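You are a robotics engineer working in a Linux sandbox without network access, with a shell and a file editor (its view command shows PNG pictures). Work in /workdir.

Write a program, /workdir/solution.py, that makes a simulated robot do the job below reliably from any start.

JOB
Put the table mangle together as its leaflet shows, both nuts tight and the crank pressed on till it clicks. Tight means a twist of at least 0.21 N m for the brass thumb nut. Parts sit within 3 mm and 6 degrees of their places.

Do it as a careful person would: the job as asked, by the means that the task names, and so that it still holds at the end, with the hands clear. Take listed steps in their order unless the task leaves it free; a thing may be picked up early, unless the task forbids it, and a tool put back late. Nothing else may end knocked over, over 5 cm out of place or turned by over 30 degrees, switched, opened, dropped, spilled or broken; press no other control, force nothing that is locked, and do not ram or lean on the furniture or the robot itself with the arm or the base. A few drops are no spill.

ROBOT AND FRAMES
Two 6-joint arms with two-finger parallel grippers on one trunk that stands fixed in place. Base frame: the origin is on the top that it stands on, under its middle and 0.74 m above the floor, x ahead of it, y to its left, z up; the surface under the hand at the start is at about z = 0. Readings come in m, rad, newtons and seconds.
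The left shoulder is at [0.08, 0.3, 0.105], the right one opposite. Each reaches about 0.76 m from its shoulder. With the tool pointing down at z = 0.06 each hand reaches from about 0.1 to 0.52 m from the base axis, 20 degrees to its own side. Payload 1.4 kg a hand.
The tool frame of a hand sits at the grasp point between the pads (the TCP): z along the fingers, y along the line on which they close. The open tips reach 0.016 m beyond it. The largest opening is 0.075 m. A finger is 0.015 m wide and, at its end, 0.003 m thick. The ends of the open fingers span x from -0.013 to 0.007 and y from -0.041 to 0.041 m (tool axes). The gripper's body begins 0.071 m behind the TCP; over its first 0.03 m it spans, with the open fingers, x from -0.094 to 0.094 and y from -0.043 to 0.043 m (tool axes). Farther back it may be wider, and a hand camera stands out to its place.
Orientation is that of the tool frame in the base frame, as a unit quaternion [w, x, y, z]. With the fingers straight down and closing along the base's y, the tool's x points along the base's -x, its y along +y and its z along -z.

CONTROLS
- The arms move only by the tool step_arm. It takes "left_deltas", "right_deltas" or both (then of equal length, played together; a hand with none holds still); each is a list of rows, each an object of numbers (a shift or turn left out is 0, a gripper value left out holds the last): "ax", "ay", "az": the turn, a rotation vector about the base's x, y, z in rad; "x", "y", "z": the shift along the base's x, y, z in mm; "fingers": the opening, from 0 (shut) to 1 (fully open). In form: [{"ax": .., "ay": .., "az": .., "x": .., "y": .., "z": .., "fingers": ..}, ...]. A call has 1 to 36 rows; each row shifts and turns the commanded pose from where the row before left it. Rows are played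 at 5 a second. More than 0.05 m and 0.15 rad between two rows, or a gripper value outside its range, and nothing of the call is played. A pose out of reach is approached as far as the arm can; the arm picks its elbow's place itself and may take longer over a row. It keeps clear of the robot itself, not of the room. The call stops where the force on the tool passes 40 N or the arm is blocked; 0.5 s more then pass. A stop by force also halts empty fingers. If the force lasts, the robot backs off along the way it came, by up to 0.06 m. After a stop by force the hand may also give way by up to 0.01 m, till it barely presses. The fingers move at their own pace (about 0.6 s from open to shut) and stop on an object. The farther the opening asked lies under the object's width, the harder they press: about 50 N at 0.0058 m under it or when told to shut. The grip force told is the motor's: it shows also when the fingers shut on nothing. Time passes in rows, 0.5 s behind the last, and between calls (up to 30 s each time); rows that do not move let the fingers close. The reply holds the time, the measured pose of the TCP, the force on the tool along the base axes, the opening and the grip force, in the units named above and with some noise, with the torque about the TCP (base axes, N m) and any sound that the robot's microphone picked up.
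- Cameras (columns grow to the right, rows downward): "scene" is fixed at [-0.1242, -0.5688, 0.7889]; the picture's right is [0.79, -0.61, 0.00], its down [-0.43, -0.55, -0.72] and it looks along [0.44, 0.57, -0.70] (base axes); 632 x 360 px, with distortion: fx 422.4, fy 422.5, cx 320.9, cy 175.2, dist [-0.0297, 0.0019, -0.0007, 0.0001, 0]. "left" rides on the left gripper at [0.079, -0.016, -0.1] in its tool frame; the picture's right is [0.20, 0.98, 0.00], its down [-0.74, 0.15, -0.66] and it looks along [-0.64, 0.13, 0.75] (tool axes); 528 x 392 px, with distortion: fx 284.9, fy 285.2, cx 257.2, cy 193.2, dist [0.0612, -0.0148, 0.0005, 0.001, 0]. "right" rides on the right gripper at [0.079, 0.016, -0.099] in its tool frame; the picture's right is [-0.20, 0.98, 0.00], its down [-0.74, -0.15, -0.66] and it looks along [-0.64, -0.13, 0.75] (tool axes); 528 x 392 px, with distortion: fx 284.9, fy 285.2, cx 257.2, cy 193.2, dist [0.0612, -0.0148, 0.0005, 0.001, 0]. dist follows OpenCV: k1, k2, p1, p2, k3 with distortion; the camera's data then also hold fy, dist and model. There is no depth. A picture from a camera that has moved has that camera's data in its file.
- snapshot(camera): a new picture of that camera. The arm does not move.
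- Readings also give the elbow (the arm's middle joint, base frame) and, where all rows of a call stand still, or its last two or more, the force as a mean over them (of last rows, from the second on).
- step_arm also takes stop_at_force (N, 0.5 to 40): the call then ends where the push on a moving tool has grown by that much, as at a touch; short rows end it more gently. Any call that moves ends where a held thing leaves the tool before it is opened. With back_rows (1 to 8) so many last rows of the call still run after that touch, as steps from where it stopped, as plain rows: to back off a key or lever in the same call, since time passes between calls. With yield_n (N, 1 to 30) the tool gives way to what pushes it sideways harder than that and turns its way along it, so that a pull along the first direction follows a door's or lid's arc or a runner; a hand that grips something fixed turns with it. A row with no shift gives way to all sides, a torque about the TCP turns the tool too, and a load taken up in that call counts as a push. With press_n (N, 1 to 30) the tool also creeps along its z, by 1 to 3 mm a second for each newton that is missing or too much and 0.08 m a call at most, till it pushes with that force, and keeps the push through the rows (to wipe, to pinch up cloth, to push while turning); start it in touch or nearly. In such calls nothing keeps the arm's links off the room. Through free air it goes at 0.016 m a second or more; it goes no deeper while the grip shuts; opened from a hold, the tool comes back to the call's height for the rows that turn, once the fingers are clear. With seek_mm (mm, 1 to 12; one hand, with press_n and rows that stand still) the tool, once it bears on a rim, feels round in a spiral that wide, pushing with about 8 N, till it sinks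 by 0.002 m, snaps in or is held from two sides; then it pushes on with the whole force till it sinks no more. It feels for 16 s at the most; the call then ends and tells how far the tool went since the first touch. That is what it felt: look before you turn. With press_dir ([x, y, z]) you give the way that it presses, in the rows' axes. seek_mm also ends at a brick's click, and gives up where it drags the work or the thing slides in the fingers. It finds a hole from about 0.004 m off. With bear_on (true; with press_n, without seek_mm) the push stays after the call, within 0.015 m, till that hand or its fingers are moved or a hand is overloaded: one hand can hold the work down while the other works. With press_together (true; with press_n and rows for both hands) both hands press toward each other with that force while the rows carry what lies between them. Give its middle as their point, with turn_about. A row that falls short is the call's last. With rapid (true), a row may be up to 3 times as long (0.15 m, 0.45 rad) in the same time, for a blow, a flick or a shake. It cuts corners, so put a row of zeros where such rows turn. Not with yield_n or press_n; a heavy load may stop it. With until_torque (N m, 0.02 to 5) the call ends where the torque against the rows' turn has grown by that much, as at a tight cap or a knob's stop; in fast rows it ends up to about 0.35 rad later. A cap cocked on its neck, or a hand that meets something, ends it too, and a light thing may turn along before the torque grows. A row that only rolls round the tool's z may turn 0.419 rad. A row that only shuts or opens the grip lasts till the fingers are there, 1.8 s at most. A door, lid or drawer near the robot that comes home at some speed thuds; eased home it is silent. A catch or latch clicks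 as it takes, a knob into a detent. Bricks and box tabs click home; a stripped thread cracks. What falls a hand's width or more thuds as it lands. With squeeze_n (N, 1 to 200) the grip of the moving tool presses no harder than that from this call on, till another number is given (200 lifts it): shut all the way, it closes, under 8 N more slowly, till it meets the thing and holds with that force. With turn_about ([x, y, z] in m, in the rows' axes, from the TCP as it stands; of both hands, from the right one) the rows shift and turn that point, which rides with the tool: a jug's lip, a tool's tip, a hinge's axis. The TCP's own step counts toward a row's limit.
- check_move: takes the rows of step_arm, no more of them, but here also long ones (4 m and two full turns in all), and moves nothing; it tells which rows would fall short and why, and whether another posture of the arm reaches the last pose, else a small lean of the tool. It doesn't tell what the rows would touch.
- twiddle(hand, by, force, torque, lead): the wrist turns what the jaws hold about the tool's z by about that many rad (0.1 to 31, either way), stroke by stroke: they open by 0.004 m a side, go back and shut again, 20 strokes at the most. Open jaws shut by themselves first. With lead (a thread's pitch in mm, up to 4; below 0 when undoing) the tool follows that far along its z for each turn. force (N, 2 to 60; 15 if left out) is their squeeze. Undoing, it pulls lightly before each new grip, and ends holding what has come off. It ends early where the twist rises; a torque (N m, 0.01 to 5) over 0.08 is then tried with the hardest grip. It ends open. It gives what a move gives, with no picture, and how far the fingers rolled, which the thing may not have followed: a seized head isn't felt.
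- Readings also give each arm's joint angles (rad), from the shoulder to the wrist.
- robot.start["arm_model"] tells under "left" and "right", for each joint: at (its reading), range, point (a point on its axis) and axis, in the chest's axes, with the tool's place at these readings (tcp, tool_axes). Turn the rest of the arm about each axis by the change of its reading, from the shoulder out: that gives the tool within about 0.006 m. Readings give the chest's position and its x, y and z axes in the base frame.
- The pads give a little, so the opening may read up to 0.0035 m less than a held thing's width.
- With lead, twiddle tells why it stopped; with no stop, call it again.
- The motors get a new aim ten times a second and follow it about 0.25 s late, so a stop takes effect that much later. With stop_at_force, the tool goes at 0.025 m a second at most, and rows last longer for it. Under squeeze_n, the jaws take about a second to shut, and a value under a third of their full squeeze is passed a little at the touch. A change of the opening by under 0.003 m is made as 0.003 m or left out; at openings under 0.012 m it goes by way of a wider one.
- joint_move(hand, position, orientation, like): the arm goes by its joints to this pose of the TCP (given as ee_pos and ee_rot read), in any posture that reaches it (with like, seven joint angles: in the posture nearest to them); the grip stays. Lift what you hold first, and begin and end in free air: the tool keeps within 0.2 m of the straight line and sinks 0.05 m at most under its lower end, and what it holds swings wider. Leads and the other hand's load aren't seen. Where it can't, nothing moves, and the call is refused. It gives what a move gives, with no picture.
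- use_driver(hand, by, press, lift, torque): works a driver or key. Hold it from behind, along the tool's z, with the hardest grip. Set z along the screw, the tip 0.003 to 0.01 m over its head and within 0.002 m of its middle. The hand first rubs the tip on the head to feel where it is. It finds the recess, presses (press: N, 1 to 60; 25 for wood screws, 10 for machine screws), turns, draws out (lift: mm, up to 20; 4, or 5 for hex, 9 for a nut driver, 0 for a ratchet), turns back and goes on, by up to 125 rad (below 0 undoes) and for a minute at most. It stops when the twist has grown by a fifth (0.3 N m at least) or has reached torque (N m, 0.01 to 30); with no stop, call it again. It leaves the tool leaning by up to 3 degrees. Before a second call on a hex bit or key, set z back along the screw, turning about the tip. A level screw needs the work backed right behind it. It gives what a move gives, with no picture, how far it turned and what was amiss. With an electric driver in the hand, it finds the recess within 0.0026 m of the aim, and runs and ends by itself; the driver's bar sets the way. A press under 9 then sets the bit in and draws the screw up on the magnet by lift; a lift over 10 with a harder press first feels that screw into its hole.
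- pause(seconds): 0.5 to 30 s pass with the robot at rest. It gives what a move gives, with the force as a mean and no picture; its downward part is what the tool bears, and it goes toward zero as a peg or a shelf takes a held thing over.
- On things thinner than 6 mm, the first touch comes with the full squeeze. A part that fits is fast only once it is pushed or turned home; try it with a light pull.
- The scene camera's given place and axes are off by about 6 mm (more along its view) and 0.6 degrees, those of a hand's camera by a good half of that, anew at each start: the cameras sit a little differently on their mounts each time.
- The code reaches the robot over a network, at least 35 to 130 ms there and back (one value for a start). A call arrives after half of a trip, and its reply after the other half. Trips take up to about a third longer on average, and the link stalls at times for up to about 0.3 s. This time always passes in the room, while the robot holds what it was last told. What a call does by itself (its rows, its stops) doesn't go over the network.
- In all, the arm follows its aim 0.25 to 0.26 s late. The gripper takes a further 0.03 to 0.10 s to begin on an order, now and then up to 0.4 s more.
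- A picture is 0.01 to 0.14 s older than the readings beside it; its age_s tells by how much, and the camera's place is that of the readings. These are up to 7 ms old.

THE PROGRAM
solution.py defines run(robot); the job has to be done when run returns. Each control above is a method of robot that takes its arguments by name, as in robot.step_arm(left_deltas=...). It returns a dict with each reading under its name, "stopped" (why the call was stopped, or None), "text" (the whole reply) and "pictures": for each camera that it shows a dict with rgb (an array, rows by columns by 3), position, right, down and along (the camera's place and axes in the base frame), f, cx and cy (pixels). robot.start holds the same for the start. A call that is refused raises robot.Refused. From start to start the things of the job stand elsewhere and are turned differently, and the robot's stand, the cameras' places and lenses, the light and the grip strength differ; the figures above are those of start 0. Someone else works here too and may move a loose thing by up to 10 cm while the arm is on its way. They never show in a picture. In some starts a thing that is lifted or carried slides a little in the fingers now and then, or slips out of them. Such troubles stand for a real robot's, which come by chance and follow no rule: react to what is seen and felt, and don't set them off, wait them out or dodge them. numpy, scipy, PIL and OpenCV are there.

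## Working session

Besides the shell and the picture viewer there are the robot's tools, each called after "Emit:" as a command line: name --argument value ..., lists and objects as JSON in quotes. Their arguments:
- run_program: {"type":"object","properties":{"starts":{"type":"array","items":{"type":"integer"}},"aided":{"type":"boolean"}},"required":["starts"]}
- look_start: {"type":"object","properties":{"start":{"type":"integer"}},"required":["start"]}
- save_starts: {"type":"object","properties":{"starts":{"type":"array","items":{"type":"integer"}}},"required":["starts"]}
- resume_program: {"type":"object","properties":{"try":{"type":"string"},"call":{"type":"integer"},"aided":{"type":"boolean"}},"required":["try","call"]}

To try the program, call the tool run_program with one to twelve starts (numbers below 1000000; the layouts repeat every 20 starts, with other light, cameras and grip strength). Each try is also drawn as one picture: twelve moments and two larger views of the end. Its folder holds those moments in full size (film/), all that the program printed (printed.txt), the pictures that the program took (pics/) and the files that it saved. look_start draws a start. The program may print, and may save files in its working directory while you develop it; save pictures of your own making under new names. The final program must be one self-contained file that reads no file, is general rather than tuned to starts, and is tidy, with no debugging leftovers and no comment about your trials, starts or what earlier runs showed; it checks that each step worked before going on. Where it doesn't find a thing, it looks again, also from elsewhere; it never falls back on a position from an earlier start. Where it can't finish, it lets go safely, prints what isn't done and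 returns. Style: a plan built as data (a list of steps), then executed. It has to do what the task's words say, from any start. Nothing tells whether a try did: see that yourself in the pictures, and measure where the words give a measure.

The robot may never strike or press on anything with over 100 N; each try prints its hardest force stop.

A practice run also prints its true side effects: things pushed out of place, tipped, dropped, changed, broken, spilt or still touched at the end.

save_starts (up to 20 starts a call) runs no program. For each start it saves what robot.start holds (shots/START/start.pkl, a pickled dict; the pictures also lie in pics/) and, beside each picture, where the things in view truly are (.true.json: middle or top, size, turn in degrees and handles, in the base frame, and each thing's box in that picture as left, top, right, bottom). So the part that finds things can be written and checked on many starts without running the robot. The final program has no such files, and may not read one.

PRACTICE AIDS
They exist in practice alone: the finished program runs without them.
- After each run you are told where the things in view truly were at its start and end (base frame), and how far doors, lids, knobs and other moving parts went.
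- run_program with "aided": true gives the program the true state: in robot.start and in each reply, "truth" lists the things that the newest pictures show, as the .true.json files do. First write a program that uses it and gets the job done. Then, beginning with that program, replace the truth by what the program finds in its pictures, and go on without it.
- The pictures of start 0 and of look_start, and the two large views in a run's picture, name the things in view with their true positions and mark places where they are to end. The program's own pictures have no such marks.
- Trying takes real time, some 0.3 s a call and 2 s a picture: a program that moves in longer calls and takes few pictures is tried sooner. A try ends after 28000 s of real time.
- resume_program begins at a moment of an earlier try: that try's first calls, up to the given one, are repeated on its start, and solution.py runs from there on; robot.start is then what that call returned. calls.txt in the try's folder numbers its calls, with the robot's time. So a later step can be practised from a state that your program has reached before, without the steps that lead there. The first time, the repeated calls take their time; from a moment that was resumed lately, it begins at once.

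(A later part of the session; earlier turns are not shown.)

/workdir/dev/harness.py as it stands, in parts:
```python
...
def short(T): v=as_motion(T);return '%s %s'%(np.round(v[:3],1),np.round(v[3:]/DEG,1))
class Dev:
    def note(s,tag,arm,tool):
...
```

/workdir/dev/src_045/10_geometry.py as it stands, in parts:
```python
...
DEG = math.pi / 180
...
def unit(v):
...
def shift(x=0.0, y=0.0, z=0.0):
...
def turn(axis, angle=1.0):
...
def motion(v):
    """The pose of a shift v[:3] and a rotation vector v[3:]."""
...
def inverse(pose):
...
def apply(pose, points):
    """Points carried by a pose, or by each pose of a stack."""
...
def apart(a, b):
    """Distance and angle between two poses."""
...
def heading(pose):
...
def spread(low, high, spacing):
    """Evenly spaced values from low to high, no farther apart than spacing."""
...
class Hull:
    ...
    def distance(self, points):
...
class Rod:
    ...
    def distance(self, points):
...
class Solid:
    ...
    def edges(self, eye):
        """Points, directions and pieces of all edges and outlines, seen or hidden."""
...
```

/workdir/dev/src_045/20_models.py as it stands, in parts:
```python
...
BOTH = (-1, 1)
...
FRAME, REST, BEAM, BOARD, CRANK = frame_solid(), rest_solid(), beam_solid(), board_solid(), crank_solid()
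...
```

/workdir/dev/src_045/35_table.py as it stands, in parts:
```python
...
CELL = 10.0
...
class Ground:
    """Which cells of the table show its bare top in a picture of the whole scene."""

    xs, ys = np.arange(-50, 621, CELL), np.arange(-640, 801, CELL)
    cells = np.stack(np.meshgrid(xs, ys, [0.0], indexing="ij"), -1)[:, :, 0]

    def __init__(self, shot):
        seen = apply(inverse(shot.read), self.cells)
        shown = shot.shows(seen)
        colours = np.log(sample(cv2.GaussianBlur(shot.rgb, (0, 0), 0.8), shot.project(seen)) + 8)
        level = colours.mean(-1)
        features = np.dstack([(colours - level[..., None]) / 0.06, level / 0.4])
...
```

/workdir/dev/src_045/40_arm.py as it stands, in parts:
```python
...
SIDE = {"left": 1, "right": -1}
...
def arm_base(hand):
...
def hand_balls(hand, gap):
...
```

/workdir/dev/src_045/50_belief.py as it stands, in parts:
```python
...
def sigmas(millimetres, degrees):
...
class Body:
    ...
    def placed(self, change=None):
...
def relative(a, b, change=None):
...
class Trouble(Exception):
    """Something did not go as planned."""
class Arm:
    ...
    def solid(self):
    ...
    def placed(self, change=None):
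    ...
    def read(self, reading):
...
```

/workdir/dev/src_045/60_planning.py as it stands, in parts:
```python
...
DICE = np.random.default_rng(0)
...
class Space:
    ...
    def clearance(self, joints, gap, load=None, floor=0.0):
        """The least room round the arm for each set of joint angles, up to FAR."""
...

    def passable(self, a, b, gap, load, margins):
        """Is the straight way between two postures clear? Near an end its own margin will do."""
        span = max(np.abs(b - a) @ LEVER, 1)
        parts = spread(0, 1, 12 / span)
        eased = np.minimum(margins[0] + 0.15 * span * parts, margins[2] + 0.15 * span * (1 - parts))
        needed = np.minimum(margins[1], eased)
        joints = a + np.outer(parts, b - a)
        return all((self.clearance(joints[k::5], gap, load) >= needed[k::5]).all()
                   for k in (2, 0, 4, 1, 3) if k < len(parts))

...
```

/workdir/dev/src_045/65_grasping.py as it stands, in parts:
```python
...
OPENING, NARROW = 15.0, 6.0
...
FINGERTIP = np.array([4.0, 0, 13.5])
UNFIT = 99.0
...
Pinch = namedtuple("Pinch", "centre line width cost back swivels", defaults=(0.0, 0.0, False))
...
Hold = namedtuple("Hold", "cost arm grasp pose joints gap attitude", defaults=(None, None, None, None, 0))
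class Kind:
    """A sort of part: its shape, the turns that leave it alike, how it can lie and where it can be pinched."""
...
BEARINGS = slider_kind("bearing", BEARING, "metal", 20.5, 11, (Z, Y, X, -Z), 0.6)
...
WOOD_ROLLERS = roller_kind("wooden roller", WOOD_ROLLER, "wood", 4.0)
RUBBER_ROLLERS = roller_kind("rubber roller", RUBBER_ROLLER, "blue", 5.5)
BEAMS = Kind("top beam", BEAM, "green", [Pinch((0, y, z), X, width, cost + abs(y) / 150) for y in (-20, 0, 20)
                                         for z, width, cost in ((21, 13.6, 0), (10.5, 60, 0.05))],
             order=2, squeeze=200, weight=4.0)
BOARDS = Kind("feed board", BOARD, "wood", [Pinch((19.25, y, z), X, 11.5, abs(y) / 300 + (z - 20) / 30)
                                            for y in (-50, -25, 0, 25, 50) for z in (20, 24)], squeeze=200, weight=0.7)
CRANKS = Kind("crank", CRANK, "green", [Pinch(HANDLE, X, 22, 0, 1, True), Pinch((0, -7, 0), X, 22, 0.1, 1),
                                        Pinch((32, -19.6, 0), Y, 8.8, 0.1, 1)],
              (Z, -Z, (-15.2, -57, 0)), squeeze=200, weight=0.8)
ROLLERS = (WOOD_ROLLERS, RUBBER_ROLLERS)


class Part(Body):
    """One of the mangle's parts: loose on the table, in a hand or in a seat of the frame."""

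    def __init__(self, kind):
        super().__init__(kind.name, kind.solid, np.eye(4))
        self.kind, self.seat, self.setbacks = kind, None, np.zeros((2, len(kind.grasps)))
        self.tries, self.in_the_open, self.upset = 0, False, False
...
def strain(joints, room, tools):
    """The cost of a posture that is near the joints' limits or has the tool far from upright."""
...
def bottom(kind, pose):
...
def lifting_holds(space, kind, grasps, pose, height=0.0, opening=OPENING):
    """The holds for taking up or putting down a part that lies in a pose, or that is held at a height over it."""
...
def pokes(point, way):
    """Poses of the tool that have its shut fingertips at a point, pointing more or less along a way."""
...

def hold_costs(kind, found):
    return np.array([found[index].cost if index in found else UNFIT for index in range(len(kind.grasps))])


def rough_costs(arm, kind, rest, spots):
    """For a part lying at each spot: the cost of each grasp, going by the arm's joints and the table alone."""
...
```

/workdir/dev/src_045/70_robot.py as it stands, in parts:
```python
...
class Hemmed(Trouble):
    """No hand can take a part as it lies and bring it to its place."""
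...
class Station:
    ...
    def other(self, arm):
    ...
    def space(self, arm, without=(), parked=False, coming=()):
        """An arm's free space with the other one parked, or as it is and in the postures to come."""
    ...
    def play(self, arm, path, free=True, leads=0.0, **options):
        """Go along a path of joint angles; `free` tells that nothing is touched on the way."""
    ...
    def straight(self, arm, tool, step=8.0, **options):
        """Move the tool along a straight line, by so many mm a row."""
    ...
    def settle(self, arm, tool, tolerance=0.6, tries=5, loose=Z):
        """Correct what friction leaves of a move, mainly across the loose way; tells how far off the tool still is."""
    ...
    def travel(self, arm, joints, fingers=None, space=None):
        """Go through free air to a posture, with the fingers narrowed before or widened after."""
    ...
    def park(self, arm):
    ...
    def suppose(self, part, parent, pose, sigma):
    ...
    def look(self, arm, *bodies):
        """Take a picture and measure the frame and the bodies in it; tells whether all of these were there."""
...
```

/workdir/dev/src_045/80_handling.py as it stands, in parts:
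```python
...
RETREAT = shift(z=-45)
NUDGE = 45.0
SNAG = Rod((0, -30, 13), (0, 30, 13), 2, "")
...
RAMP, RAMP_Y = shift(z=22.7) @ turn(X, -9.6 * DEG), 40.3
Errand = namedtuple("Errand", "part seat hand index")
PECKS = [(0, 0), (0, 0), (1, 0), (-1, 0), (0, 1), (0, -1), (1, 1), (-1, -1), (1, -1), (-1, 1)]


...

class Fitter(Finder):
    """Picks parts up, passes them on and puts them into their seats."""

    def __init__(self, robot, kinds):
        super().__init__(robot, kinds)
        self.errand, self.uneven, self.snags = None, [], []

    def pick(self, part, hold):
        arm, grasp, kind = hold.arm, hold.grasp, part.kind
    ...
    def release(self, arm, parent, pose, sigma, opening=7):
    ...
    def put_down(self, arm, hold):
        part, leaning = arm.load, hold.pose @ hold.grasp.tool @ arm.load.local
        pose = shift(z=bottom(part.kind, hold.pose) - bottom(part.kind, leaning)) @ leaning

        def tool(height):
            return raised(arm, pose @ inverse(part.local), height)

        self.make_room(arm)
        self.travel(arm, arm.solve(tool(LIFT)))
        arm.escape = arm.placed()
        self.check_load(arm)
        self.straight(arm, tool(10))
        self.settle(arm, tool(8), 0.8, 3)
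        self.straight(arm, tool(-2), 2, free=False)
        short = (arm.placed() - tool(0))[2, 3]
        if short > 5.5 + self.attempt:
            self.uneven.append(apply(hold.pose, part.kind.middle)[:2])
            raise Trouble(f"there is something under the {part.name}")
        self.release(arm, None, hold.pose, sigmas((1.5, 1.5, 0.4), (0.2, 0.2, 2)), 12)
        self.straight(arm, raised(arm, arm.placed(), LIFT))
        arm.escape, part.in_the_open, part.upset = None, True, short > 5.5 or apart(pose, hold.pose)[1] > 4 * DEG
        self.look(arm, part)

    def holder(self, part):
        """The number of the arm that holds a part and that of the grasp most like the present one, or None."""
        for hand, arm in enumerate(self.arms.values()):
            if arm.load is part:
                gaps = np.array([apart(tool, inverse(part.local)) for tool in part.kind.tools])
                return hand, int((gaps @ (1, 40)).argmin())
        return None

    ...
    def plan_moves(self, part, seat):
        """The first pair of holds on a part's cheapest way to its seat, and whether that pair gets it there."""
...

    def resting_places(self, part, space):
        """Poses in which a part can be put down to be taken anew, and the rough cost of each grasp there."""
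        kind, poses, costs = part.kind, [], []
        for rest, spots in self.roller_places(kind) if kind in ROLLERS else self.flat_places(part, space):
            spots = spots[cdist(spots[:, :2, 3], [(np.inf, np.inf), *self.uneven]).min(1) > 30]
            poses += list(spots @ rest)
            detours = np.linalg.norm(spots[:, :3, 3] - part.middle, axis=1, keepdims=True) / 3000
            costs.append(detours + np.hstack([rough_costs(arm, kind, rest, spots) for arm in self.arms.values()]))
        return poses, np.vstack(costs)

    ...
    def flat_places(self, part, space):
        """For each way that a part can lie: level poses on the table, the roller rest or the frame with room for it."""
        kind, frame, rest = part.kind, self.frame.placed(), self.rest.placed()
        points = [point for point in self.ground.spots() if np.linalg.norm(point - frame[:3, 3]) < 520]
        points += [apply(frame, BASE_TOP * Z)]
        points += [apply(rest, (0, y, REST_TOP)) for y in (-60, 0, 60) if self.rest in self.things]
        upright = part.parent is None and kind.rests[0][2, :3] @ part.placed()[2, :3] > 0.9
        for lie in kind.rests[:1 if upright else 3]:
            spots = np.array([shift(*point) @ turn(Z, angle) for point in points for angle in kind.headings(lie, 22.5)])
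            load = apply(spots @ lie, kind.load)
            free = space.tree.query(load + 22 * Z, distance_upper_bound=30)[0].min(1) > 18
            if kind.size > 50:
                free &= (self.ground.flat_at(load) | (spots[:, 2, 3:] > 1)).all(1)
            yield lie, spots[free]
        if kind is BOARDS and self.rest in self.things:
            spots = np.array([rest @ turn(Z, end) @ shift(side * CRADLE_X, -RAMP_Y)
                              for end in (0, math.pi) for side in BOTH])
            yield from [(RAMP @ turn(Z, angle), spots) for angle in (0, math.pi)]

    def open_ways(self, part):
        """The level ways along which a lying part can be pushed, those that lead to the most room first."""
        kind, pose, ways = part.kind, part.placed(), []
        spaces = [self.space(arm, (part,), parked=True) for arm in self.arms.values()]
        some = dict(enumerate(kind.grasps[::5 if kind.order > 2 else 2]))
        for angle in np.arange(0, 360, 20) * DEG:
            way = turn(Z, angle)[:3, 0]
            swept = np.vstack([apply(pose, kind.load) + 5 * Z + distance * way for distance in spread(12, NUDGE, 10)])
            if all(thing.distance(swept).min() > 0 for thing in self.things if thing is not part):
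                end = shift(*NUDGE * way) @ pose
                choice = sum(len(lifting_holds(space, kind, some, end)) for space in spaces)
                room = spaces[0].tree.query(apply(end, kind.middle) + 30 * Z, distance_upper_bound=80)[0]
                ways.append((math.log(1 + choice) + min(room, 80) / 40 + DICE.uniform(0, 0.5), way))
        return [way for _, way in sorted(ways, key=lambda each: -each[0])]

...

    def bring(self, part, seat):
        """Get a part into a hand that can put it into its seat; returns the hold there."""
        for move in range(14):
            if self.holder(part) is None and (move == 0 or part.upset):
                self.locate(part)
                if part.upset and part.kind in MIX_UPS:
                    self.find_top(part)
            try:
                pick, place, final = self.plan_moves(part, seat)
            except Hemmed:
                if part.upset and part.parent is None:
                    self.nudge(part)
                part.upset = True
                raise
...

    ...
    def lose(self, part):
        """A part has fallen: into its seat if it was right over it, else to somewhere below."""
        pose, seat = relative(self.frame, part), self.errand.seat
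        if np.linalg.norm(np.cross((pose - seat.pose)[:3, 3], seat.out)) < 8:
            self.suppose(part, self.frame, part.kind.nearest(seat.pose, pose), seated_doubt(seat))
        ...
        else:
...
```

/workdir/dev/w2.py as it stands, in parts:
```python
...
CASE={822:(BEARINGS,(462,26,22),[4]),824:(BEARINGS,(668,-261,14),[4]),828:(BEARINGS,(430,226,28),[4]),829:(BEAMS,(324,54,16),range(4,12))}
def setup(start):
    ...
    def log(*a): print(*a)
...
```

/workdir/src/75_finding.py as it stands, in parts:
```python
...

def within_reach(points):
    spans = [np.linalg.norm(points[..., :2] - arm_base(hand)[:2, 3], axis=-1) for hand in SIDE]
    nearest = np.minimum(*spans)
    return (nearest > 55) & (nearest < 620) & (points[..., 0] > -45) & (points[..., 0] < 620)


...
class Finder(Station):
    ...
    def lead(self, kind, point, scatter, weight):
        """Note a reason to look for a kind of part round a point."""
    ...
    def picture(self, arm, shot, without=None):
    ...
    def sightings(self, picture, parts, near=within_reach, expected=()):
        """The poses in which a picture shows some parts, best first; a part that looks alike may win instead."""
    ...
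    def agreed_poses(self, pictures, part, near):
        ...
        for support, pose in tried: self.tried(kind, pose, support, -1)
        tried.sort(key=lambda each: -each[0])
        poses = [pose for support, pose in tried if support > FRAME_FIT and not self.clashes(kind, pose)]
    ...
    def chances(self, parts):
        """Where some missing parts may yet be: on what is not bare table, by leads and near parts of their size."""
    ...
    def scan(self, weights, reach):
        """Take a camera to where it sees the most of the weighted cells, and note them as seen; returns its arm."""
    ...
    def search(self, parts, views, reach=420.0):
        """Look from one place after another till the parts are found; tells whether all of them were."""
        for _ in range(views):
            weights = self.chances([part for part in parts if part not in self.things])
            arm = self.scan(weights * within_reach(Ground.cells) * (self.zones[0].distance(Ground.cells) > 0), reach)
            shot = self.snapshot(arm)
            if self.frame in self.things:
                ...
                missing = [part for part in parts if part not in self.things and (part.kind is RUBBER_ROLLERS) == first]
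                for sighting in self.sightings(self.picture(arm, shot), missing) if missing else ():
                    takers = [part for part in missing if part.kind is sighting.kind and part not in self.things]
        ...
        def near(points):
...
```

View /tmp/a.png

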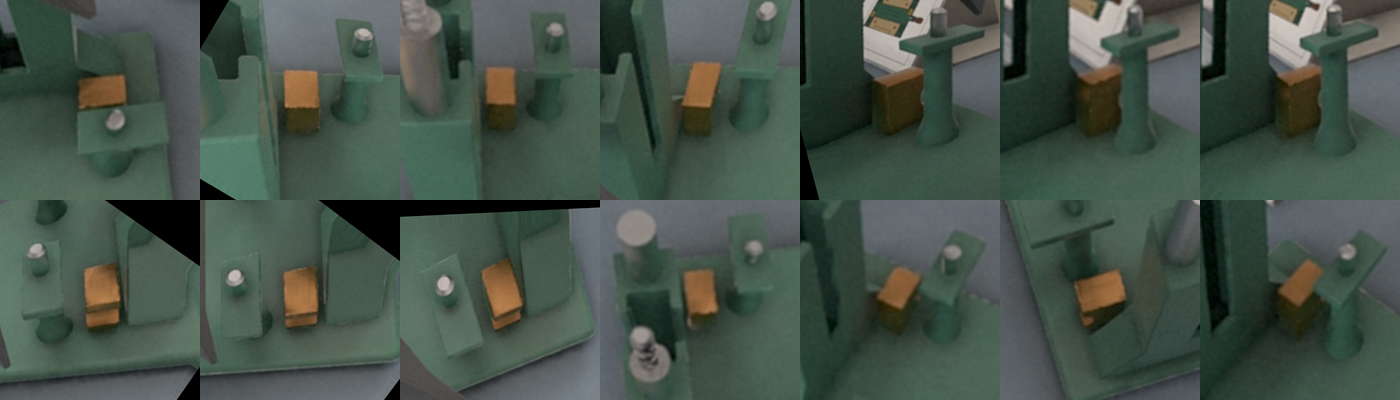

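```bash
cd /workdir && export OMP_NUM_THREADS=1 OPENBLAS_NUM_THREADS=1; python3 - <<'EOF'
p='src/80_handling.py';s=open(p).read()
a=s.index('    def open_ways(self, part):');b=s.index('    def bring(self, part, seat):')
s=s[:a]+'''    def open_moves(self, part):
        """The level shifts by which a lying part can be pushed, those that lead to the most room first."""
        kind, pose, moves = part.kind, part.placed(), []
        spaces = [self.space(arm, (part,), parked=True) for arm in self.arms.values()]
        some = dict(enumerate(kind.grasps[::5 if kind.order > 2 else 2]))
        for length, angle in product(NUDGES, heading(self.frame.local) + np.arange(0, 360, 22.5) * DEG):
            way = turn(Z, angle)[:3, 0]
            swept = np.vstack([apply(pose, kind.load) + 5 * Z + distance * way for distance in spread(12, length, 10)])
            if all(thing.distance(swept).min() > -2 for thing in self.things if thing is not part):
                end = shift(*length * way) @ pose
                middle = apply(end, kind.middle)
                choice = sum(len(lifting_holds(space, kind, some, end)) for space in spaces)
                room = min(spaces[0].tree.query(middle + 30 * Z, distance_upper_bound=80)[0], 80)
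                outward = max(arm_span(middle) - 450, 0) + max(middle[0] - 540, 0)
                moves.append((math.log(1 + choice) + (room - outward) / 40 + DICE.uniform(0, 0.3), length * way))
        return [move for _, move in sorted(moves, key=lambda each: -each[0])]

    def plan_nudge(self, part):
        """A shift that takes a part into the open; the arm that pushes, its tool behind the part and the tool's shift."""
        points, floor = apply(part.placed(), part.kind.load), bottom(part.kind, part.placed())
        offsets, high = (points - part.middle) * (1, 1, 0), max(points[:, 2].max() - 9, floor + 8)
        spaces = {arm: (self.space(arm, parked=True), self.space(arm, (part,), parked=True))
                  for arm in self.arms.values()}
        for move, (gap, z), arm in product(self.open_moves(part), ((13, floor + 6), (8, high), (24, floor + 6)), spaces):
            way = unit(move)
            behind = gap - (offsets @ way)[np.linalg.norm(np.cross(offsets, way), axis=1) < 12].min(initial=0)
            tools, push = pokes(np.r_[(part.middle - behind * way)[:2], z], -Z), move + 0.6 * gap * way
            middles, ends = shift(*push / 2) @ tools, shift(*push) @ tools
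            joints = arm.solve(np.array([tools, tools @ RETREAT, ends, middles, ends @ RETREAT]))
            costs = strain(joints[0], arm.room(joints).min(0), tools) + 0.5 * (tools[:, :3, 0] @ way) ** 2
            rows = np.flatnonzero(costs < UNFIT)
            for stage, postures in enumerate(joints):
                if len(rows):
                    rows = rows[spaces[arm][stage > 1].clearance(postures[rows], 0, floor=floor) > 1.2]
            if len(rows):
                return move, arm, tools[rows[costs[rows].argmin()]], push
        raise Trouble(f"the {part.name} can neither be taken nor pushed")

    def nudge(self, part):
        """Push a part that no hand can take to where there is more room round it."""
        move, arm, tool, push = self.plan_nudge(part)
        self.park(self.other(arm))
        self.travel(arm, arm.solve(tool @ RETREAT), 0)
        arm.escape, expected = arm.placed(), part.middle
        self.look(arm, part)
        tool = shift(*part.middle - expected) @ tool
        self.straight(arm, tool, 5)
        self.settle(arm, tool, 1, 2)
        self.suppose(part, None, shift(*move) @ part.placed(), sigmas(8, 10))
        self.straight(arm, shift(*push) @ tool, 4, free=False)
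        self.straight(arm, shift(*0.9 * push) @ tool @ RETREAT, free=False)
        arm.escape = None

'''+s[b:]
s=s.replace('NUDGE = 45.0','NUDGES = (45.0, 20.0)')
open(p,'w').write(s)
p='src/75_finding.py';s=open(p).read()
s=s.replace('''def within_reach(points):
    spans = [np.linalg.norm(points[..., :2] - arm_base(hand)[:2, 3], axis=-1) for hand in SIDE]
    nearest = np.minimum(*spans)
    return (nearest > 55) & (nearest < 620) & (points[..., 0] > -45) & (points[..., 0] < 620)
''','''def arm_span(points):
    """How far points are from the nearer arm's axis."""
    return np.minimum(*[np.linalg.norm(points[..., :2] - arm_base(hand)[:2, 3], axis=-1) for hand in SIDE])


def within_reach(points, far=620.0):
    return (arm_span(points) > 55) & (arm_span(points) < far) & (points[..., 0] > -45) & (points[..., 0] < far)


def within_stretch(points):
    return within_reach(points, 710)
''')
s=s.replace('''        for _ in range(views):
            weights = self.chances([part for part in parts if part not in self.things])
            arm = self.scan(weights * within_reach(Ground.cells) * (self.zones[0].distance(Ground.cells) > 0), reach)
''','''        near = within_stretch if all(part.upset for part in parts) else within_reach
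        for _ in range(views):
            weights = self.chances([part for part in parts if part not in self.things])
            arm = self.scan(weights * near(Ground.cells) * (self.zones[0].distance(Ground.cells) > 0), reach)
''')
s=s.replace("self.sightings(self.picture(arm, shot), missing) if","self.sightings(self.picture(arm, shot), missing, near) if")
open(p,'w').write(s)
p='src/35_table.py';s=open(p).read()
s=s.replace("np.arange(-50, 621, CELL)","np.arange(-50, 701, CELL)")
open(p,'w').write(s)
EOF
cat > dev/w3.py <<'EOF'
# can a fallen bearing be got out?  w3.py seed count
__name__='x';exec(open('/workdir/dev/w2.py').read())
def solve(j,part,pose):
    out=[];t=time.process_time()
    for k in range(6):
        part.local=pose
        try: j.plan_moves(part,PLAN[5].arguments[1]);out.append('OK '+j.last_plan[:12]);break
        except Hemmed: pass
        try: move,arm,tool,push=j.plan_nudge(part)
        except Trouble: out.append('STUCK');break
        out.append('%s(%.0f,%.0f)/%.0f'%(arm.name[0],*move[:2],np.degrees(np.arccos(-tool[2,2]))));pose=shift(*move)@pose
        on=j.frame.distance(np.r_[apply(pose,BEARINGS.middle)[:2],7])<0;pose=shift(z=14*on-bottom(BEARINGS,pose))@pose
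    else: out.append('LOOP')
    return ' '.join(out)+' %.0fs'%(time.process_time()-t)
def ready(start):
    CASE[start]=(BEARINGS,(0,0,0),[4]);j,part,_=setup(start);j.things.append(part);j.attempt=2;return j,part
if sys.argv[1]=='cases':
    j,part=ready(828);print(828,solve(j,part,j.frame.local@motion(np.r_[35,100.6,27.5,np.array([126,1,126])*DEG])),flush=True)
    j,part=ready(824)
    for a in (0,45,90,135): print(824,a,solve(j,part,shift(668,-261)@turn(Z,a*DEG)@BEARINGS.rests[2]),flush=True)
else:
    rng=np.random.default_rng(int(sys.argv[1]))
    for _ in range(int(sys.argv[2])):
        s=int(rng.integers(20));j,part=ready(s)
        while 1:
            xy=rng.normal((0,110),45);on=abs(xy[0])<76 and abs(xy[1])<143;r=rng.choice([0,1,1,1,2,2,3])
            pose=j.frame.local@shift(*xy,14*on)@turn(Z,rng.uniform(0,6.28))@BEARINGS.rests[r]
            if all(t.distance(apply(pose,BEARINGS.load)+2*Z).min()>0 for t in j.things if t is not part): break
        print(s,xy.round(),r,solve(j,part,pose),flush=True)
EOF
(timeout 200 python3 dev/w3.py cases > /tmp/t1.txt 2>&1 & timeout 200 python3 dev/w3.py 1 24 > /tmp/t2.txt 2>&1; wait); cat /tmp/t1.txt /tmp/t2.txt
```

```text
828 l(-20,-1)/5 STUCK 33s
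824 0 OK 1.9 RR [(530 2s
824 45 OK 2.7 RR [(530 2s
824 90 r(-45,2)/55 r(-45,2)/55 r(-45,2)/15 OK 1.2 R [] w15 6s
824 135 OK 4.4 R~R [(35 1s
9 [25. 77.] 1 l(-15,13)/35 r(20,1)/35 l(18,9)/35 STUCK 51s
15 [-8. 91.] 3 r(-19,-5)/45 r(-12,16)/45 l(20,-2)/55 STUCK 71s
6 [ -6. 205.] 3 OK 6.0 L~L~L [( 10s
9 [ 92. 139.] 2 l(-33,30)/35 l(-33,30)/35 OK 1.7 LL [(504 11s
14 [-74. 118.] 1 OK 3.0 L~L [(22 2s
```

```bash
cd /workdir && export OMP_NUM_THREADS=1 OPENBLAS_NUM_THREADS=1; python3 - <<'EOF'
p='src/60_planning.py';s=open(p).read()
s=s.replace('''    def passable(self, a, b, gap, load, margins):''','''    def admits(self, tools):
        """Which poses of the shut hand keep off the solids; a quick first test."""
        free = np.ones(len(tools), bool)
        for *centre, radius in hand_balls(self.arm.name, 0)[::-1]:
            centres = tools[free, :3, :3] @ centre + tools[free, :3, 3]
            free[free] = np.isinf(self.tree.query(centres, distance_upper_bound=radius + 1)[0])
        return free

    def passable(self, a, b, gap, load, margins):''')
open(p,'w').write(s)
p='src/80_handling.py';s=open(p).read()
a=s.index('    def plan_nudge(self, part):');b=s.index('    def bring(self, part, seat):')
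s=s[:a]+'''    def plan_nudge(self, part):
        """A shift that takes a part into the open, the stroke for it, the arm that makes it and its tool's first pose."""
        spaces = [(self.space(arm, parked=True), self.space(arm, (part,), parked=True)) for arm in self.arms.values()]
        for move in self.open_moves(part):
            for stroke, (before, after) in product(strokes(part, move), spaces):
                arm, tools = before.arm, pokes(stroke.start, -Z)
                middles, ends = shift(*stroke.way / 2) @ tools, shift(*stroke.way) @ tools
                paths = np.stack([tools, ends, middles, tools @ RETREAT, ends @ RETREAT], 1)
                stages = list(enumerate((before, after, after, before, after)))
                for stage, space in stages:
                    paths = paths[space.admits(paths[:, stage])]
                joints = arm.solve(paths)
                costs = strain(joints[:, 0], arm.room(joints).min(1), paths[:, 0])
                costs += 0.5 * (paths[:, 0, :3, 0] @ unit(move)) ** 2
                for row in np.argsort(costs)[:min(60, (costs < UNFIT).sum())]:
                    if all(space.clearance(joints[row, stage], 0) > 0.9 for stage, space in stages):
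                        return move, stroke, arm, paths[row, 0]
        raise Trouble(f"the {part.name} can neither be taken nor pushed")

    def nudge(self, part):
        """Push or drag a part that no hand can take to where there is more room round it."""
        move, stroke, arm, tool = self.plan_nudge(part)
        self.park(self.other(arm))
        self.travel(arm, arm.solve(tool @ RETREAT), 0)
        arm.escape, expected = arm.placed(), part.middle
        self.look(arm, part)
        tool = shift(*part.middle - expected) @ tool
        self.straight(arm, tool, 5)
        self.settle(arm, tool, 1, 2)
        self.note('nudge', arm, tool)
        self.suppose(part, None, shift(*move) @ part.placed(), sigmas(8, 10))
        shares = np.r_[0, 0, spread(0, 1, 4 / np.linalg.norm(stroke.way))]
        path = arm.solve(np.array([shift(*share * stroke.way) @ tool for share in shares]))
        self.play(arm, path, free=False, leads=arm.lead(arm.joints, -stroke.press * Z, FINGERTIP))
        self.note('nudge', arm, shift(*stroke.way) @ tool)
        self.straight(arm, shift(*stroke.way - 3 * unit(move)) @ tool @ RETREAT, free=False)
        arm.escape = None

'''+s[b:]
s=s.replace('NUDGES = (45.0, 20.0)','NUDGES = (70.0, 45.0, 22.0)')
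s=s.replace('''Errand = namedtuple("Errand", "part seat hand index")
''','''Errand = namedtuple("Errand", "part seat hand index")
Stroke = namedtuple("Stroke", "start way press")
''')
s=s.replace('''class Fitter(Finder):''','''def strokes(part, move):
    """The strokes of the shut fingertips that shift a lying part: from behind, or bearing down on a small one."""
    points = apply(part.placed(), part.kind.solid.surface)
    way, offsets, low, high = unit(move), (points - part.middle) * (1, 1, 0), points[:, 2].min(), points[:, 2].max()
    back = part.middle + way * (offsets @ way)[np.linalg.norm(np.cross(offsets, way), axis=1) < 12].min(initial=0)
    for gap, z in ((13, low + 6), (8, max(high - 9, low + 8)), (24, low + 6)):
        yield Stroke(np.r_[(back - gap * way)[:2], z], move + 0.6 * gap * way, 0.0)
    if part.kind.size < 50:
        yield Stroke(np.r_[part.middle[:2], high + 4], move, 5.0)


class Fitter(Finder):''')
open(p,'w').write(s)
p='dev/w3.py';s=open(p).read()
s=s.replace("move,arm,tool,push=","move,stroke,arm,tool=").replace("%(arm.name[0],*move","%(arm.name[0]+'D'*(stroke.press>0),*move")
open(p,'w').write(s)
EOF
(timeout 150 python3 -m cProfile -o /tmp/prof dev/w3.py cases > /tmp/t1.txt 2>&1; timeout 100 python3 dev/w3.py 2 24 >> /tmp/t1.txt 2>&1 ) & timeout 150 python3 dev/w3.py 1 24 > /tmp/t2.txt 2>&1; wait; cat /tmp/t1.txt /tmp/t2.txt; python3 -c "
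import pstats;pstats.Stats('/tmp/prof').sort_stats('cumtime').print_stats(16)" | tail -18 | cut -c1-140
```

```text
Traceback (most recent call last):
  File "dev/w3.py", line 18, in <module>
    j,part=ready(828);print(828,solve(j,part,j.frame.local@motion(np.r_[35,100.6,27.5,np.array([126,1,126])*DEG])),flush=True)
                                ~~~~~^^^^^^^^^^^^^^^^^^^^^^^^^^^^^^^^^^^^^^^^^^^^^^^^^^^^^^^^^^^^^^^^^^^^^^^^^^^^^
  File "dev/w3.py", line 9, in solve
    try: move,stroke,arm,tool=j.plan_nudge(part)
                              ~~~~~~~~~~~~^^^^^^
  File "/workdir/src/80_handling.py", line 373, in plan_nudge
    for stroke, (before, after) in product(strokes(part, move), spaces):
                                   ~~~~~~~^^^^^^^^^^^^^^^^^^^^^^^^^^^^^
  File "/workdir/src/80_handling.py", line 38, in strokes
    yield Stroke(np.r_[(back - gap * way)[:2], z], move + 0.6 * gap * way, 0.0)
          ~~~~~~^^^^^^^^^^^^^^^^^^^^^^^^^^^^^^^^^^^^^^^^^^^^^^^^^^^^^^^^^^^^^^^
TypeError: Stroke.__new__() missing 2 required positional arguments: 'start' and 'sweep'
Traceback (most recent call last):
  File "/workdir/dev/w3.py", line 29, in <module>
    print(s,xy.round(),r,solve(j,part,pose),flush=True)
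                         ~~~~~^^^^^^^^^^^^^
  File "/workdir/dev/w3.py", line 9, in solve
    try: move,stroke,arm,tool=j.plan_nudge(part)
                              ~~~~~~~~~~~~^^^^^^
  File "/workdir/src/80_handling.py", line 373, in plan_nudge
    for stroke, (before, after) in product(strokes(part, move), spaces):
                                   ~~~~~~~^^^^^^^^^^^^^^^^^^^^^^^^^^^^^
  File "/workdir/src/80_handling.py", line 38, in strokes
    yield Stroke(np.r_[(back - gap * way)[:2], z], move + 0.6 * gap * way, 0.0)
          ~~~~~~^^^^^^^^^^^^^^^^^^^^^^^^^^^^^^^^^^^^^^^^^^^^^^^^^^^^^^^^^^^^^^^
TypeError: Stroke.__new__() missing 2 required positional arguments: 'start' and 'sweep'
Traceback (most recent call last):
  File "/workdir/dev/w3.py", line 29, in <module>
    print(s,xy.round(),r,solve(j,part,pose),flush=True)
                         ~~~~~^^^^^^^^^^^^^
  File "/workdir/dev/w3.py", line 9, in solve
    try: move,stroke,arm,tool=j.plan_nudge(part)
                              ~~~~~~~~~~~~^^^^^^
  File "/workdir/src/80_handling.py", line 373, in plan_nudge
    for stroke, (before, after) in product(strokes(part, move), spaces):
                                   ~~~~~~~^^^^^^^^^^^^^^^^^^^^^^^^^^^^^
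  File "/workdir/src/80_handling.py", line 38, in strokes
    yield Stroke(np.r_[(back - gap * way)[:2], z], move + 0.6 * gap * way, 0.0)
          ~~~~~~^^^^^^^^^^^^^^^^^^^^^^^^^^^^^^^^^^^^^^^^^^^^^^^^^^^^^^^^^^^^^^^
TypeError: Stroke.__new__() missing 2 required positional arguments: 'start' and 'sweep'
    431/1    0.012    0.000    5.711    5.711 {built-in method builtins.exec}
        1    0.000    0.000    5.711    5.711 dev/w3.py:1(<module>)
        1    0.000    0.000    3.780    3.780 dev/w3.py:3(solve)
       40    0.067    0.002    3.128    0.078 /workdir/src/65_grasping.py:215(holds)
       38    0.001    0.000    2.992    0.079 /workdir/src/65_grasping.py:240(lifting_holds)
     1706    1.822    0.001    2.982    0.002 /workdir/src/60_planning.py:51(clearance)
        1    0.000    0.000    2.765    2.765 /workdir/src/80_handling.py:369(plan_nudge)
        1    0.004    0.004    2.712    2.712 /workdir/src/80_handling.py:352(open_moves)
       17    0.000    0.000    2.500    0.147 {built-in method builtins.sum}
       51    0.000    0.000    2.500    0.049 /workdir/src/80_handling.py:363(<genexpr>)
        1    0.000    0.000    1.726    1.726 <string>:1(<module>)
        1    0.001    0.001    1.015    1.015 /workdir/src/80_handling.py:283(plan_moves)
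        1    0.000    0.000    0.832    0.832 /workdir/src/65_grasping.py:1(<module>)
       11    0.002    0.000    0.830    0.075 /workdir/src/65_grasping.py:24(__init__)
     4455    0.015    0.000    0.757    0.000 /workdir/src/10_geometry.py:280(distance)
    95659    0.679    0.000    0.679    0.000 {method 'reduce' of 'numpy.ufunc' objects}
```

```bash
cd /workdir && export OMP_NUM_THREADS=1 OPENBLAS_NUM_THREADS=1; sed -i 's/Stroke/Shove/g; s/strokes/shoves/g; s/stroke/shove/g' src/80_handling.py; grep -c -i shove src/8*.py; (timeout 150 python3 dev/w3.py cases > /tmp/t1.txt 2>&1; timeout 80 python3 dev/w3.py 2 24 >> /tmp/t1.txt 2>&1 ) & timeout 120 python3 dev/w3.py 1 24 > /tmp/t2.txt 2>&1; wait; cat /tmp/t1.txt /tmp/t2.txt; for s in 822 824 828 829; do echo $s; awk '{printf "%s%s", (NR%10==1?" ["$1"]":""), substr($4,2,1)}' runs/045_start$s/calls.txt | cut -c1-$((s==829?1150:400)); echo; done
```

```text
src/80_handling.py:16
src/85_fastening.py:0
828 lD(45,2)/15 OK 1.7 LL [(268 8s
824 0 OK 1.9 RR [(530 2s
824 45 OK 2.7 RR [(530 2s
824 90 r(-66,-23)/55 r(-70,4)/25 OK 1.4 R [] w15 8s
824 135 OK 4.4 R~R [(35 1s
16 [-24.  91.] 1 rD(11,-19)/45 l(-11,-44)/15 OK 4.2 LR~L [(1 26s
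6 [51. 95.] 2 STUCK 11s
11 [-15.  74.] 3 lD(19,-41)/25 OK 3.3 R~R [(19 15s
8 [25. 83.] 1 OK 5.0 LL~L [(2 8s
7 [-74.  32.] 1 OK 4.1 LR~L [(1 10s
9 [25. 77.] 1 lD(-47,-52)/25 OK 4.3 RL~L [(1 14s
15 [-8. 91.] 3 lD(19,-67)/35 OK 5.3 L~L~L [( 15s
6 [ -6. 205.] 3 OK 6.0 L~L~L [( 12s
9 [ 92. 139.] 2 l(-30,63)/35 OK 1.7 LL [(504 6s
14 [-74. 118.] 1 OK 3.0 L~L [(22 2s
15 [-56.  96.] 3 lD(-61,34)/15 OK 3.9 L~L [(10 8s
0 [ 11. 165.] 1 OK 4.7 LL~L [(4 12s
17 [-67. 105.] 2 lD(-21,67)/35 OK 0.9 L [] w15 7s
5 [ 9. 37.] 1 OK 3.6 L~L [(12 10s
6 [-101.  104.] 2 OK 1.0 L [] w15 1s
7 [15. 81.] 3 lD(-21,-67)/35 OK 3.1 L~L [(16 14s
17 [ 30. 165.] 3 lD(-62,32)/25 OK 4.1 L~L [(16 8s
822
 [1]ttntntnttn [11]tntnntntnt [21]tntntntntt [31]ntnttntntn [41]tttntnttnt [51]ntntntntnt [61]tnttnttntn [71]ttntntntnt [81]tnttntntnt [91]ttntnttttt [101]ttnttntntn [111]tttntntntt [121]nntnntttnn [131]ttnnttttnt [141]tntntntttn [151]ttnttttttn [161]tttntntntt [171]tttttntttt [181]tttnttttnt [191]ntnttntttn [201]tnttnttttt [211]ntntttttnt [221]nttnttnttt [231]ntttnttntn [241]ttntntntnt [251]ttntt

824
 [1]ttntntnttn [11]tntnntntnt [21]nttntntntt [31]tnttntntnt [41]nttntntntn [51]tnttntnttn [61]tnttntnttn [71]tntntttntn [81]tttttnttnt [91]ntnttttntn [101]tnttnntnnt [111]ttnnttnntt [121]tnttntntnt [131]ttntttttnt [141]nttntntntn [151]tntntttntt [161]tntntntntn [171]tntntntntn [181]tntntntntn [191]tnttttnttn [201]tttttntttt [211]nttnttnttt [221]tnttnttntn [231]tntntntntn [241]tntntnttnt [251]tntnt

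828
 [1]ttntntnttn [11]tntnntntnt [21]ntntntnttn [31]tnttntnttn [41]tntntnttnt [51]ntttntnttn [61]tntnttttnt [71]ntnttnntnn [81]tttnnttnnt [91]ttnttntntn [101]tttttntntt [111]tttntttntn [121]tntttttttt [131]nttttntttn [141]ttntttnttt [151]nttntnttnt [161]nttnttntnt [171]ntntnttntn [181]tntntnttnt [191]ntntntntnt [201]tnttntntnt [211]ntntnttntt [221]ntntntntnt [231]ntnttttntn [241]ttnttntttt [251]ntttn

829
 [1]ttntntnttn [11]tntnntnttn [21]tnttntntnt [31]tntntntntn [41]ttntntnttn [51]tttntttntn [61]tntnttnttn [71]tnttnttntn [81]tntttttntn [91]tnttnntnnt [101]ttnnttnntt [111]tnttntntnt [121]tttttnttnt [131]ttttntttnt [141]ntntttnttn [151]tntttnntnn [161]tttttnnttn [171]ntttntnttn [181]tntntttttt [191]ntntnttnnt [201]nntttttttt [211]ttnntttnnt [221]tttnttntnt [231]nttttntntn [241]ttnntnnttt [251]ttttttnntt [261]tnnttttntt [271]ntntnttttn [281]tntnttttnn [291]tnnttttnnt [301]tnnttttntt [311]ntntntttnt [321]ntttttnttt [331]ntntntttnt [341]tntntttnnt [351]nnttttttnn [361]ttnnttnttn [371]tntntttttn [381]tntntttnnt [391]nntttttnnt [401]nntttttttt [411]nntnnttttt [421]ttnnttnntt [431]tnttntntnt [441]ttntnttttt [451]tntttntntn [461]tttttntntn [471]tttnntnntt [481]tnnttnnttt [491]ntntntnttt [501]tnttttnttt [511]tnttttnttn [521]tttnttntnt [531]nttnttnttt [541]nttnttntnt [551]ntntntttnt [561]ttntttntnt [571]nttntttntt [581]ntntntntnt [591]ntnttntntn [601]tttntnttnt [611]ntttntnttn [621]ttntnttntt [631]tntntnttnt [641]tntntnttnt [651]nttnttnttn [661]tnttnttntt [671]nttttnttnt [681]ttntnttntt [691]ntntnttntt [701]ntttntntnt [711]ntntttnttt [721]ntt
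```

```bash
cd /workdir && export OMP_NUM_THREADS=1 OPENBLAS_NUM_THREADS=1; python3 - <<'EOF'
p='src/65_grasping.py';s=open(p).read()
s=s.replace('''             order=2, squeeze=200, weight=4.0)
''','''             (Z, X, (22, 0, -23.2)), order=2, squeeze=200, weight=4.0)
''')
s=s.replace('''for z in (20, 24)], squeeze=200, weight=0.7)
''','''for z in (20, 24)],
              (Z, -X, (14, 0, -38.5)), squeeze=200, weight=0.7)
''')
s=s.replace('''ROLLERS = (WOOD_ROLLERS, RUBBER_ROLLERS)
''','''ROLLERS = (WOOD_ROLLERS, RUBBER_ROLLERS)

# A flat part that has landed on its back is taken by an edge and let go aslant, so that it tips onto its face.
ASLANT = 48 * DEG
EDGEWAYS = {
    BEAMS: Kind("top beam", BEAM, "green", [Pinch((21, 0, 5), Z, 10)], order=2),
    BOARDS: Kind("feed board", BOARD, "wood", [Pinch((x, y, 4), Z, 8) for x, y in ((-15, 0), (19, -80), (19, 80))]),
}
''')
s=s.replace('''def hold_costs(kind, found):''','''def aslant(kind):
    """The poses in which a flat part is tilted on one of its long lower edges."""
    edge = kind.solid.extents[0] / 2
    return [kind.rests[0] @ shift(side * edge) @ turn(Y, side * ASLANT) @ shift(-side * edge) for side in BOTH]


def overturned(kind, pose):
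    return kind in EDGEWAYS and pose[2, 2] < 0.5


def needs_turning(part):
    """Does a flat part lie overturned, or is it held by an edge?"""
    if part.parent is None:
        return overturned(part.kind, part.local)
    return part.kind in EDGEWAYS and abs(part.local[1, 2]) > 0.7


def hold_costs(kind, found):''')
open(p,'w').write(s)
p='src/80_handling.py';s=open(p).read()
s=s.replace("kind.rests[:1 if upright else 3]","kind.rests[:1 if upright or kind in EDGEWAYS else 3]")
s=s.replace('''    def resting_places(self, part, space):''','''    def plan_turn(self, part):
        """The holds for taking up an overturned flat part and for letting it go aslant."""
        kind, plans, self.errand = EDGEWAYS[part.kind], [], None
        for arm in [part.parent] if self.holder(part) else self.arms.values():
            space, grasps = self.space(arm, (part,), parked=True), dict(enumerate(kind.grasps))
            if arm.load is part:
                index = likest_grasp(kind, inverse(part.local))
                picks = {index: Hold(0.0, arm, arm.grasp._replace(tool=inverse(part.local)))}
            else:
                picks = {index: hold for opening in (NARROW, OPENING)
                         for index, hold in lifting_holds(space, kind, grasps, part.local, 0, opening).items()}
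            spots = self.even(next(self.flat_places(part, space))[1])
            for lie in aslant(kind):
                costs = rough_costs(arm, kind, lie, spots) + hold_costs(kind, picks)
                for row in np.argsort(costs.min(1))[:25]:
                    likely = {index: picks[index].grasp for index in np.flatnonzero(costs[row] < UNFIT)}
                    places = lifting_holds(space, kind, likely, spots[row] @ lie)
                    plans += [(picks[index], place) for index, place in places.items()]
        if not plans:
            raise Hemmed(f"no way to turn the {part.name} over")
        return *min(plans, key=lambda plan: plan[0].cost + plan[1].cost + DICE.uniform(0, 0.1)), False

    def even(self, spots):
        """The spots without those where something has been in the way."""
        return spots[cdist(spots[:, :2, 3], [(np.inf, np.inf), *self.uneven]).min(1) > 30]

    def resting_places(self, part, space):''')
s=s.replace('''            spots = spots[cdist(spots[:, :2, 3], [(np.inf, np.inf), *self.uneven]).min(1) > 30]
''','''            spots = self.even(spots)
''')
s=s.replace('''                gaps = np.array([apart(tool, inverse(part.local)) for tool in part.kind.tools])
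                return hand, int((gaps @ (1, 40)).argmin())
''','''                return hand, likest_grasp(part.kind, inverse(part.local))
''')
s=s.replace('''def shoves(part, move):''','''def likest_grasp(kind, tool):
    return int((np.array([apart(other, tool) for other in kind.tools]) @ (1, 40)).argmin())


def shoves(part, move):''')
s=s.replace("pick, place, final = self.plan_moves(part, seat)","pick, place, final = self.plan_turn(part) if needs_turning(part) else self.plan_moves(part, seat)")
s=s.replace('''        self.release(arm, None, hold.pose, sigmas((1.5, 1.5, 0.4), (0.2, 0.2, 2)), 12)
''','''        tips = short > 5.5 or apart(pose, hold.pose)[1] > 4 * DEG or needs_turning(part)
        self.release(arm, None, hold.pose, sigmas((1.5, 1.5, 0.4), (0.2, 0.2, 2)), 12)
''')
s=s.replace("None, True, short > 5.5 or apart(pose, hold.pose)[1] > 4 * DEG","None, True, tips")
s=s.replace('''        pose, seat = relative(self.frame, part), self.errand.seat
        if np.linalg.norm(''','''        pose, seat = relative(self.frame, part), self.errand and self.errand.seat
        if seat and np.linalg.norm(''')
open(p,'w').write(s)
p='src/75_finding.py';s=open(p).read()
s=s.replace("tried.sort(key=lambda each: -each[0])","tried.sort(key=lambda each: 0.05 * overturned(kind, each[1]) - each[0])")
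open(p,'w').write(s)
EOF
cat > /tmp/t.py <<'EOF'
__name__='x';exec(open('/workdir/dev/w2.py').read())
rng=np.random.default_rng(0)
for s,K,r in [(829,BEAMS,2),(3,BEAMS,2),(5,BEAMS,2),(7,BEAMS,1),(2,BOARDS,2),(4,BOARDS,2),(6,BOARDS,2),(10,BOARDS,2),(8,BOARDS,1),(11,BOARDS,1)]:
    CASE[s]=(K,(0,0,0),range(4,12) if K is BEAMS else range(4,15));j,part,_=setup(s);j.things.append(part);t=time.process_time()
    part.local=K.rests[0];spots=next(j.flat_places(part,j.space(j.arms['left'],(part,))))[1]
    part.local=shift(326,54)@turn(Z,188*DEG)@K.rests[r] if s==829 else rng.choice(spots)@K.rests[r]
    if s==829: print(part.local.round(2))
    try: a,b,_=j.plan_turn(part);print(s,K.name,r,a.arm.name,'%.2f %.2f'%(a.cost,b.cost),a.gap,short(b.pose),end=' ')
    except Hemmed: print(s,K.name,r,'hemmed',short(part.local),end=' ')
    print('%.0fs'%(time.process_time()-t),flush=True)
EOF
python3 /tmp/t.py > /tmp/t1.txt 2>&1 & (python3 dev/w1.py 045_start829 829 500 600 >/tmp/t2.txt 2>&1; python3 dev/w2.py 829 > /tmp/w829.txt 2>&1); wait; cat /tmp/t1.txt; grep "SIGHT\|^#\|sup 0.[4-9]" /tmp/w829.txt | cut -c1-120; cat dev/toss.py; for s in 822 824 828 829; do echo -n "$s: "; awk -v s=$s '{d=$2-p;p=$2; if((s==822&&NR>280&&NR<310)||(s==824&&NR>140&&NR<166)||(s==828&&NR>140&&NR<166)||(s==829&&NR>495&&NR<530)) printf "%d%s%.1f ",$1,substr($4,2,1),d}' runs/045_start$s/calls.txt; echo; done
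```

```text
[[  0.72   0.14   0.68 320.46]
 [  0.1   -0.99   0.1   53.22]
 [  0.69   0.    -0.73  27.9 ]
 [  0.     0.     0.     1.  ]]
829 top beam 2 hemmed [320.5  53.2  27.9] [-164.1  -11.5  -65.4] 0s
Traceback (most recent call last):
  File "/tmp/t.py", line 6, in <module>
    part.local=shift(326,54)@turn(Z,188*DEG)@K.rests[r] if s==829 else rng.choice(spots)@K.rests[r]
                                                                       ~~~~~~~~~~^^^^^^^
  File "numpy/random/_generator.pyx", line 869, in numpy.random._generator.Generator.choice
ValueError: a cannot be empty unless no samples are taken
# 557 d 329
       tried top beam [326.2 111.   29.9] [   9.4 -136.3    3.7] sup 0.64 bonus 0.22
       tried top beam [325.5 111.2  28.2] [   9.3 -136.1    3.1] sup 0.65 bonus 0.22
   SIGHT #557 2.7s [('top beam', '0.95', (325, 111, 28))]
# 562 d 311
       tried top beam [301.3  72.9  32. ] [-123.3   -8.3 -123.3] sup 0.43 bonus 0.22
       tried top beam [320.8  77.5  31.5] [  5.6 -87.9   6.4] sup 0.42 bonus 0.22
       tried top beam [336.   56.2  29.9] [   9.2 -136.3    3.7] sup 0.65 bonus 0.23
       tried top beam [336.3  54.5  31.8] [   9.3 -135.3    3.2] sup 0.65 bonus 0.23
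       tried top beam [301.9  68.6  32. ] [-123.3   -8.3 -123.3] sup 0.44 bonus 0.22
       tried top beam [321.2  75.   31.6] [  6.  -87.9   6.1] sup 0.42 bonus 0.22
       tried top beam [336.   56.2  29.9] [   9.2 -136.3    3.7] sup 0.65 bonus 0.23
       tried top beam [335.7  59.   27.5] [   8.8 -136.1    4.8] sup 0.64 bonus 0.23
   SIGHT #562 5.6s [('top beam', '0.96', (336, 56, 29))]
# 568 d 313
       tried top beam [330.9 -10.9  32.7] [  5.2 -80.    6.6] sup 0.59 bonus 0.20
       tried top beam [341.1  21.6  29.9] [   9.2 -136.3    3.7] sup 0.79 bonus 0.23
       tried top beam [340.7  21.7  26.5] [   9.  -136.1    4.4] sup 0.79 bonus 0.23
   SIGHT #568 2.0s [('top beam', '1.09', (341, 21, 29))]
# 571 d 301
       tried top beam [334.7  54.9  29.9] [   9.2 -136.3    3.7] sup 0.48 bonus 0.18
       tried top beam [335.3  54.8  28.4] [  10.1 -135.9    2.8] sup 0.48 bonus 0.18
   SIGHT #571 2.2s []
# 593 d 333
       tried top beam [325.6  44.8  32. ] [  6.1 -89.9   6.1] sup 0.61 bonus 0.21
       tried top beam [326.7  36.9  32.2] [  7.5 -91.7   4.8] sup 0.64 bonus 0.21
       tried top beam [335.9  47.6  29.9] [   9.2 -136.3    3.7] sup 0.57 bonus 0.22
       tried top beam [335.8  48.4  30.4] [   9.3 -135.     3.5] sup 0.57 bonus 0.22
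   SIGHT #593 2.1s [('top beam', '0.93', (326, 36, 32))]
# 596 d 336
       tried top beam [333.8  89.6  38.2] [   8.3 -135.3    9.6] sup 0.43 bonus 0.18
       tried top beam [329.3 107.   29.9] [   9.1 -136.3    3.6] sup 0.42 bonus 0.21
       tried top beam [329.  107.6  28.6] [   9.3 -135.6    2.4] sup 0.43 bonus 0.21
   SIGHT #596 2.7s []
class J(Dev,Assembler):
    drops=0
    def find_top(s,part):
        super().find_top(part);log('   TOP',part.name,short(part.placed()),upname(part.placed()))
        if part.kind is NUTS:
            s.drops+=1;DROPS[s.step]=float(part.placed()[2,2]>0.9 and s.drops<3 and not part.in_the_open and DROPS[s.step]>0)
    def confirm(s,part,seen):
        s.drops=0;super().confirm(part,seen)
        taken={h:[] for h in SIDE};p=s.close_look(part,taken,lambda w:-2*np.abs(w[:,2]-0.4)+2*np.abs(w@s.frame.placed()[:3,1])*(part.kind is BEARINGS))[0]
        pickle.dump(part.placed(),open('scans/%d_side.pkl'%p.shot.n,'wb'));log('   SEATED',[p.shot.n],part.name)
    def locate(s,part):
        super().locate(part)
        if part.upset and part.kind is BLOCKS:
            taken={h:[] for h in SIDE};pose=part.placed();ns=[]
            for k in range(2):
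                p=s.close_look(part,taken,lambda w:2*np.minimum(np.abs(w@pose[:3,1]),0.8)+np.minimum(w[:,2],0.4))[0];ns.append(p.shot.n);pickle.dump(pose,open('scans/%d_side.pkl'%p.shot.n,'wb'))
            log('   SIDE',ns,part.name,short(pose))
    def toss(s,kind,n,times,seat):
        part=[p for p in s.parts if p.kind is kind][n]
        for k in range(times):
            try:
                DROPS[s.step]=1
                hold=s.bring(part,seat);s.make_room(hold.arm);s.travel(hold.arm,hold.arm.solve(s.seating(hold,seat,seat.hover)));s.set_aside(hold.arm)
            except MISHAPS as t: print('toss',t);s.recover(isinstance(t,Dropped))
        DROPS[s.step]=0
        with suppress(*MISHAPS):
            if s.holder(part): s.set_aside(part.parent)
            s.locate(part)
        s.errand=None
PLAN[4:]=[*PLAN[4:6],*PLAN[13:15],Step('toss',J.toss,(BLOCKS,0,2,block_seat(-1))),Step('toss',J.toss,(BLOCKS,1,2,block_seat(1)))]
DROPS={4:1,5:1,6:1,7:1}
J.save=lambda s,tag:None
J.noted=lambda s,arm,shot,body,before,fit:log('    #%d'%shot.n,arm.name[0],body.name,'sup %.2f n %d'%(fit.support,fit.count),'fit',short(motion(fit.values)))
822: 281t3.0 282n0.0 283t2.4 284n0.1 285t28.4 286t0.7 287t0.8 288t4.9 289t0.8 290n0.0 291t3.7 292t0.8 293n0.0 294t2.8 295n0.1 296t1.7 297n0.0 298t2.0 299n0.0 300t2.0 301n0.0 302t2.7 303n0.0 304t2.8 305n0.1 306t3.8 307n0.1 308t6.8 309t0.8 
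824: 141n0.1 142t11.3 143t0.8 144n0.0 145t13.3 146n0.0 147t6.9 148n0.1 149t6.4 150n0.1 151t14.8 152n0.0 153t9.2 154n0.0 155t5.0 156t7.3 157t0.7 158n0.1 159t7.3 160t0.7 161t4.0 162n0.1 163t3.1 164n0.1 165t3.0 
828: 141t7.3 142t5.1 143n0.1 144t4.9 145t0.9 146t7.1 147n0.2 148t7.8 149t4.6 150t0.8 151n0.2 152t9.1 153t2.2 154n0.1 155t2.8 156n0.2 157t8.4 158t1.3 159n0.1 160t8.5 161n0.1 162t5.5 163t7.9 164n0.2 165t7.7 
829: 496t1.6 497n0.1 498t1.2 499t1.2 500t1.3 501t2.4 502n0.0 503t8.1 504t1.4 505t5.4 506t6.7 507n0.1 508t7.1 509t7.8 510t1.0 511t1.2 512n0.0 513t8.6 514t0.9 515t5.6 516t0.8 517n0.1 518t5.8 519t5.2 520n0.1 521t5.5 522t0.8 523t5.0 524n0.1 525t5.4 526t4.0 527n0.1 528t5.5 529n0.1 
```

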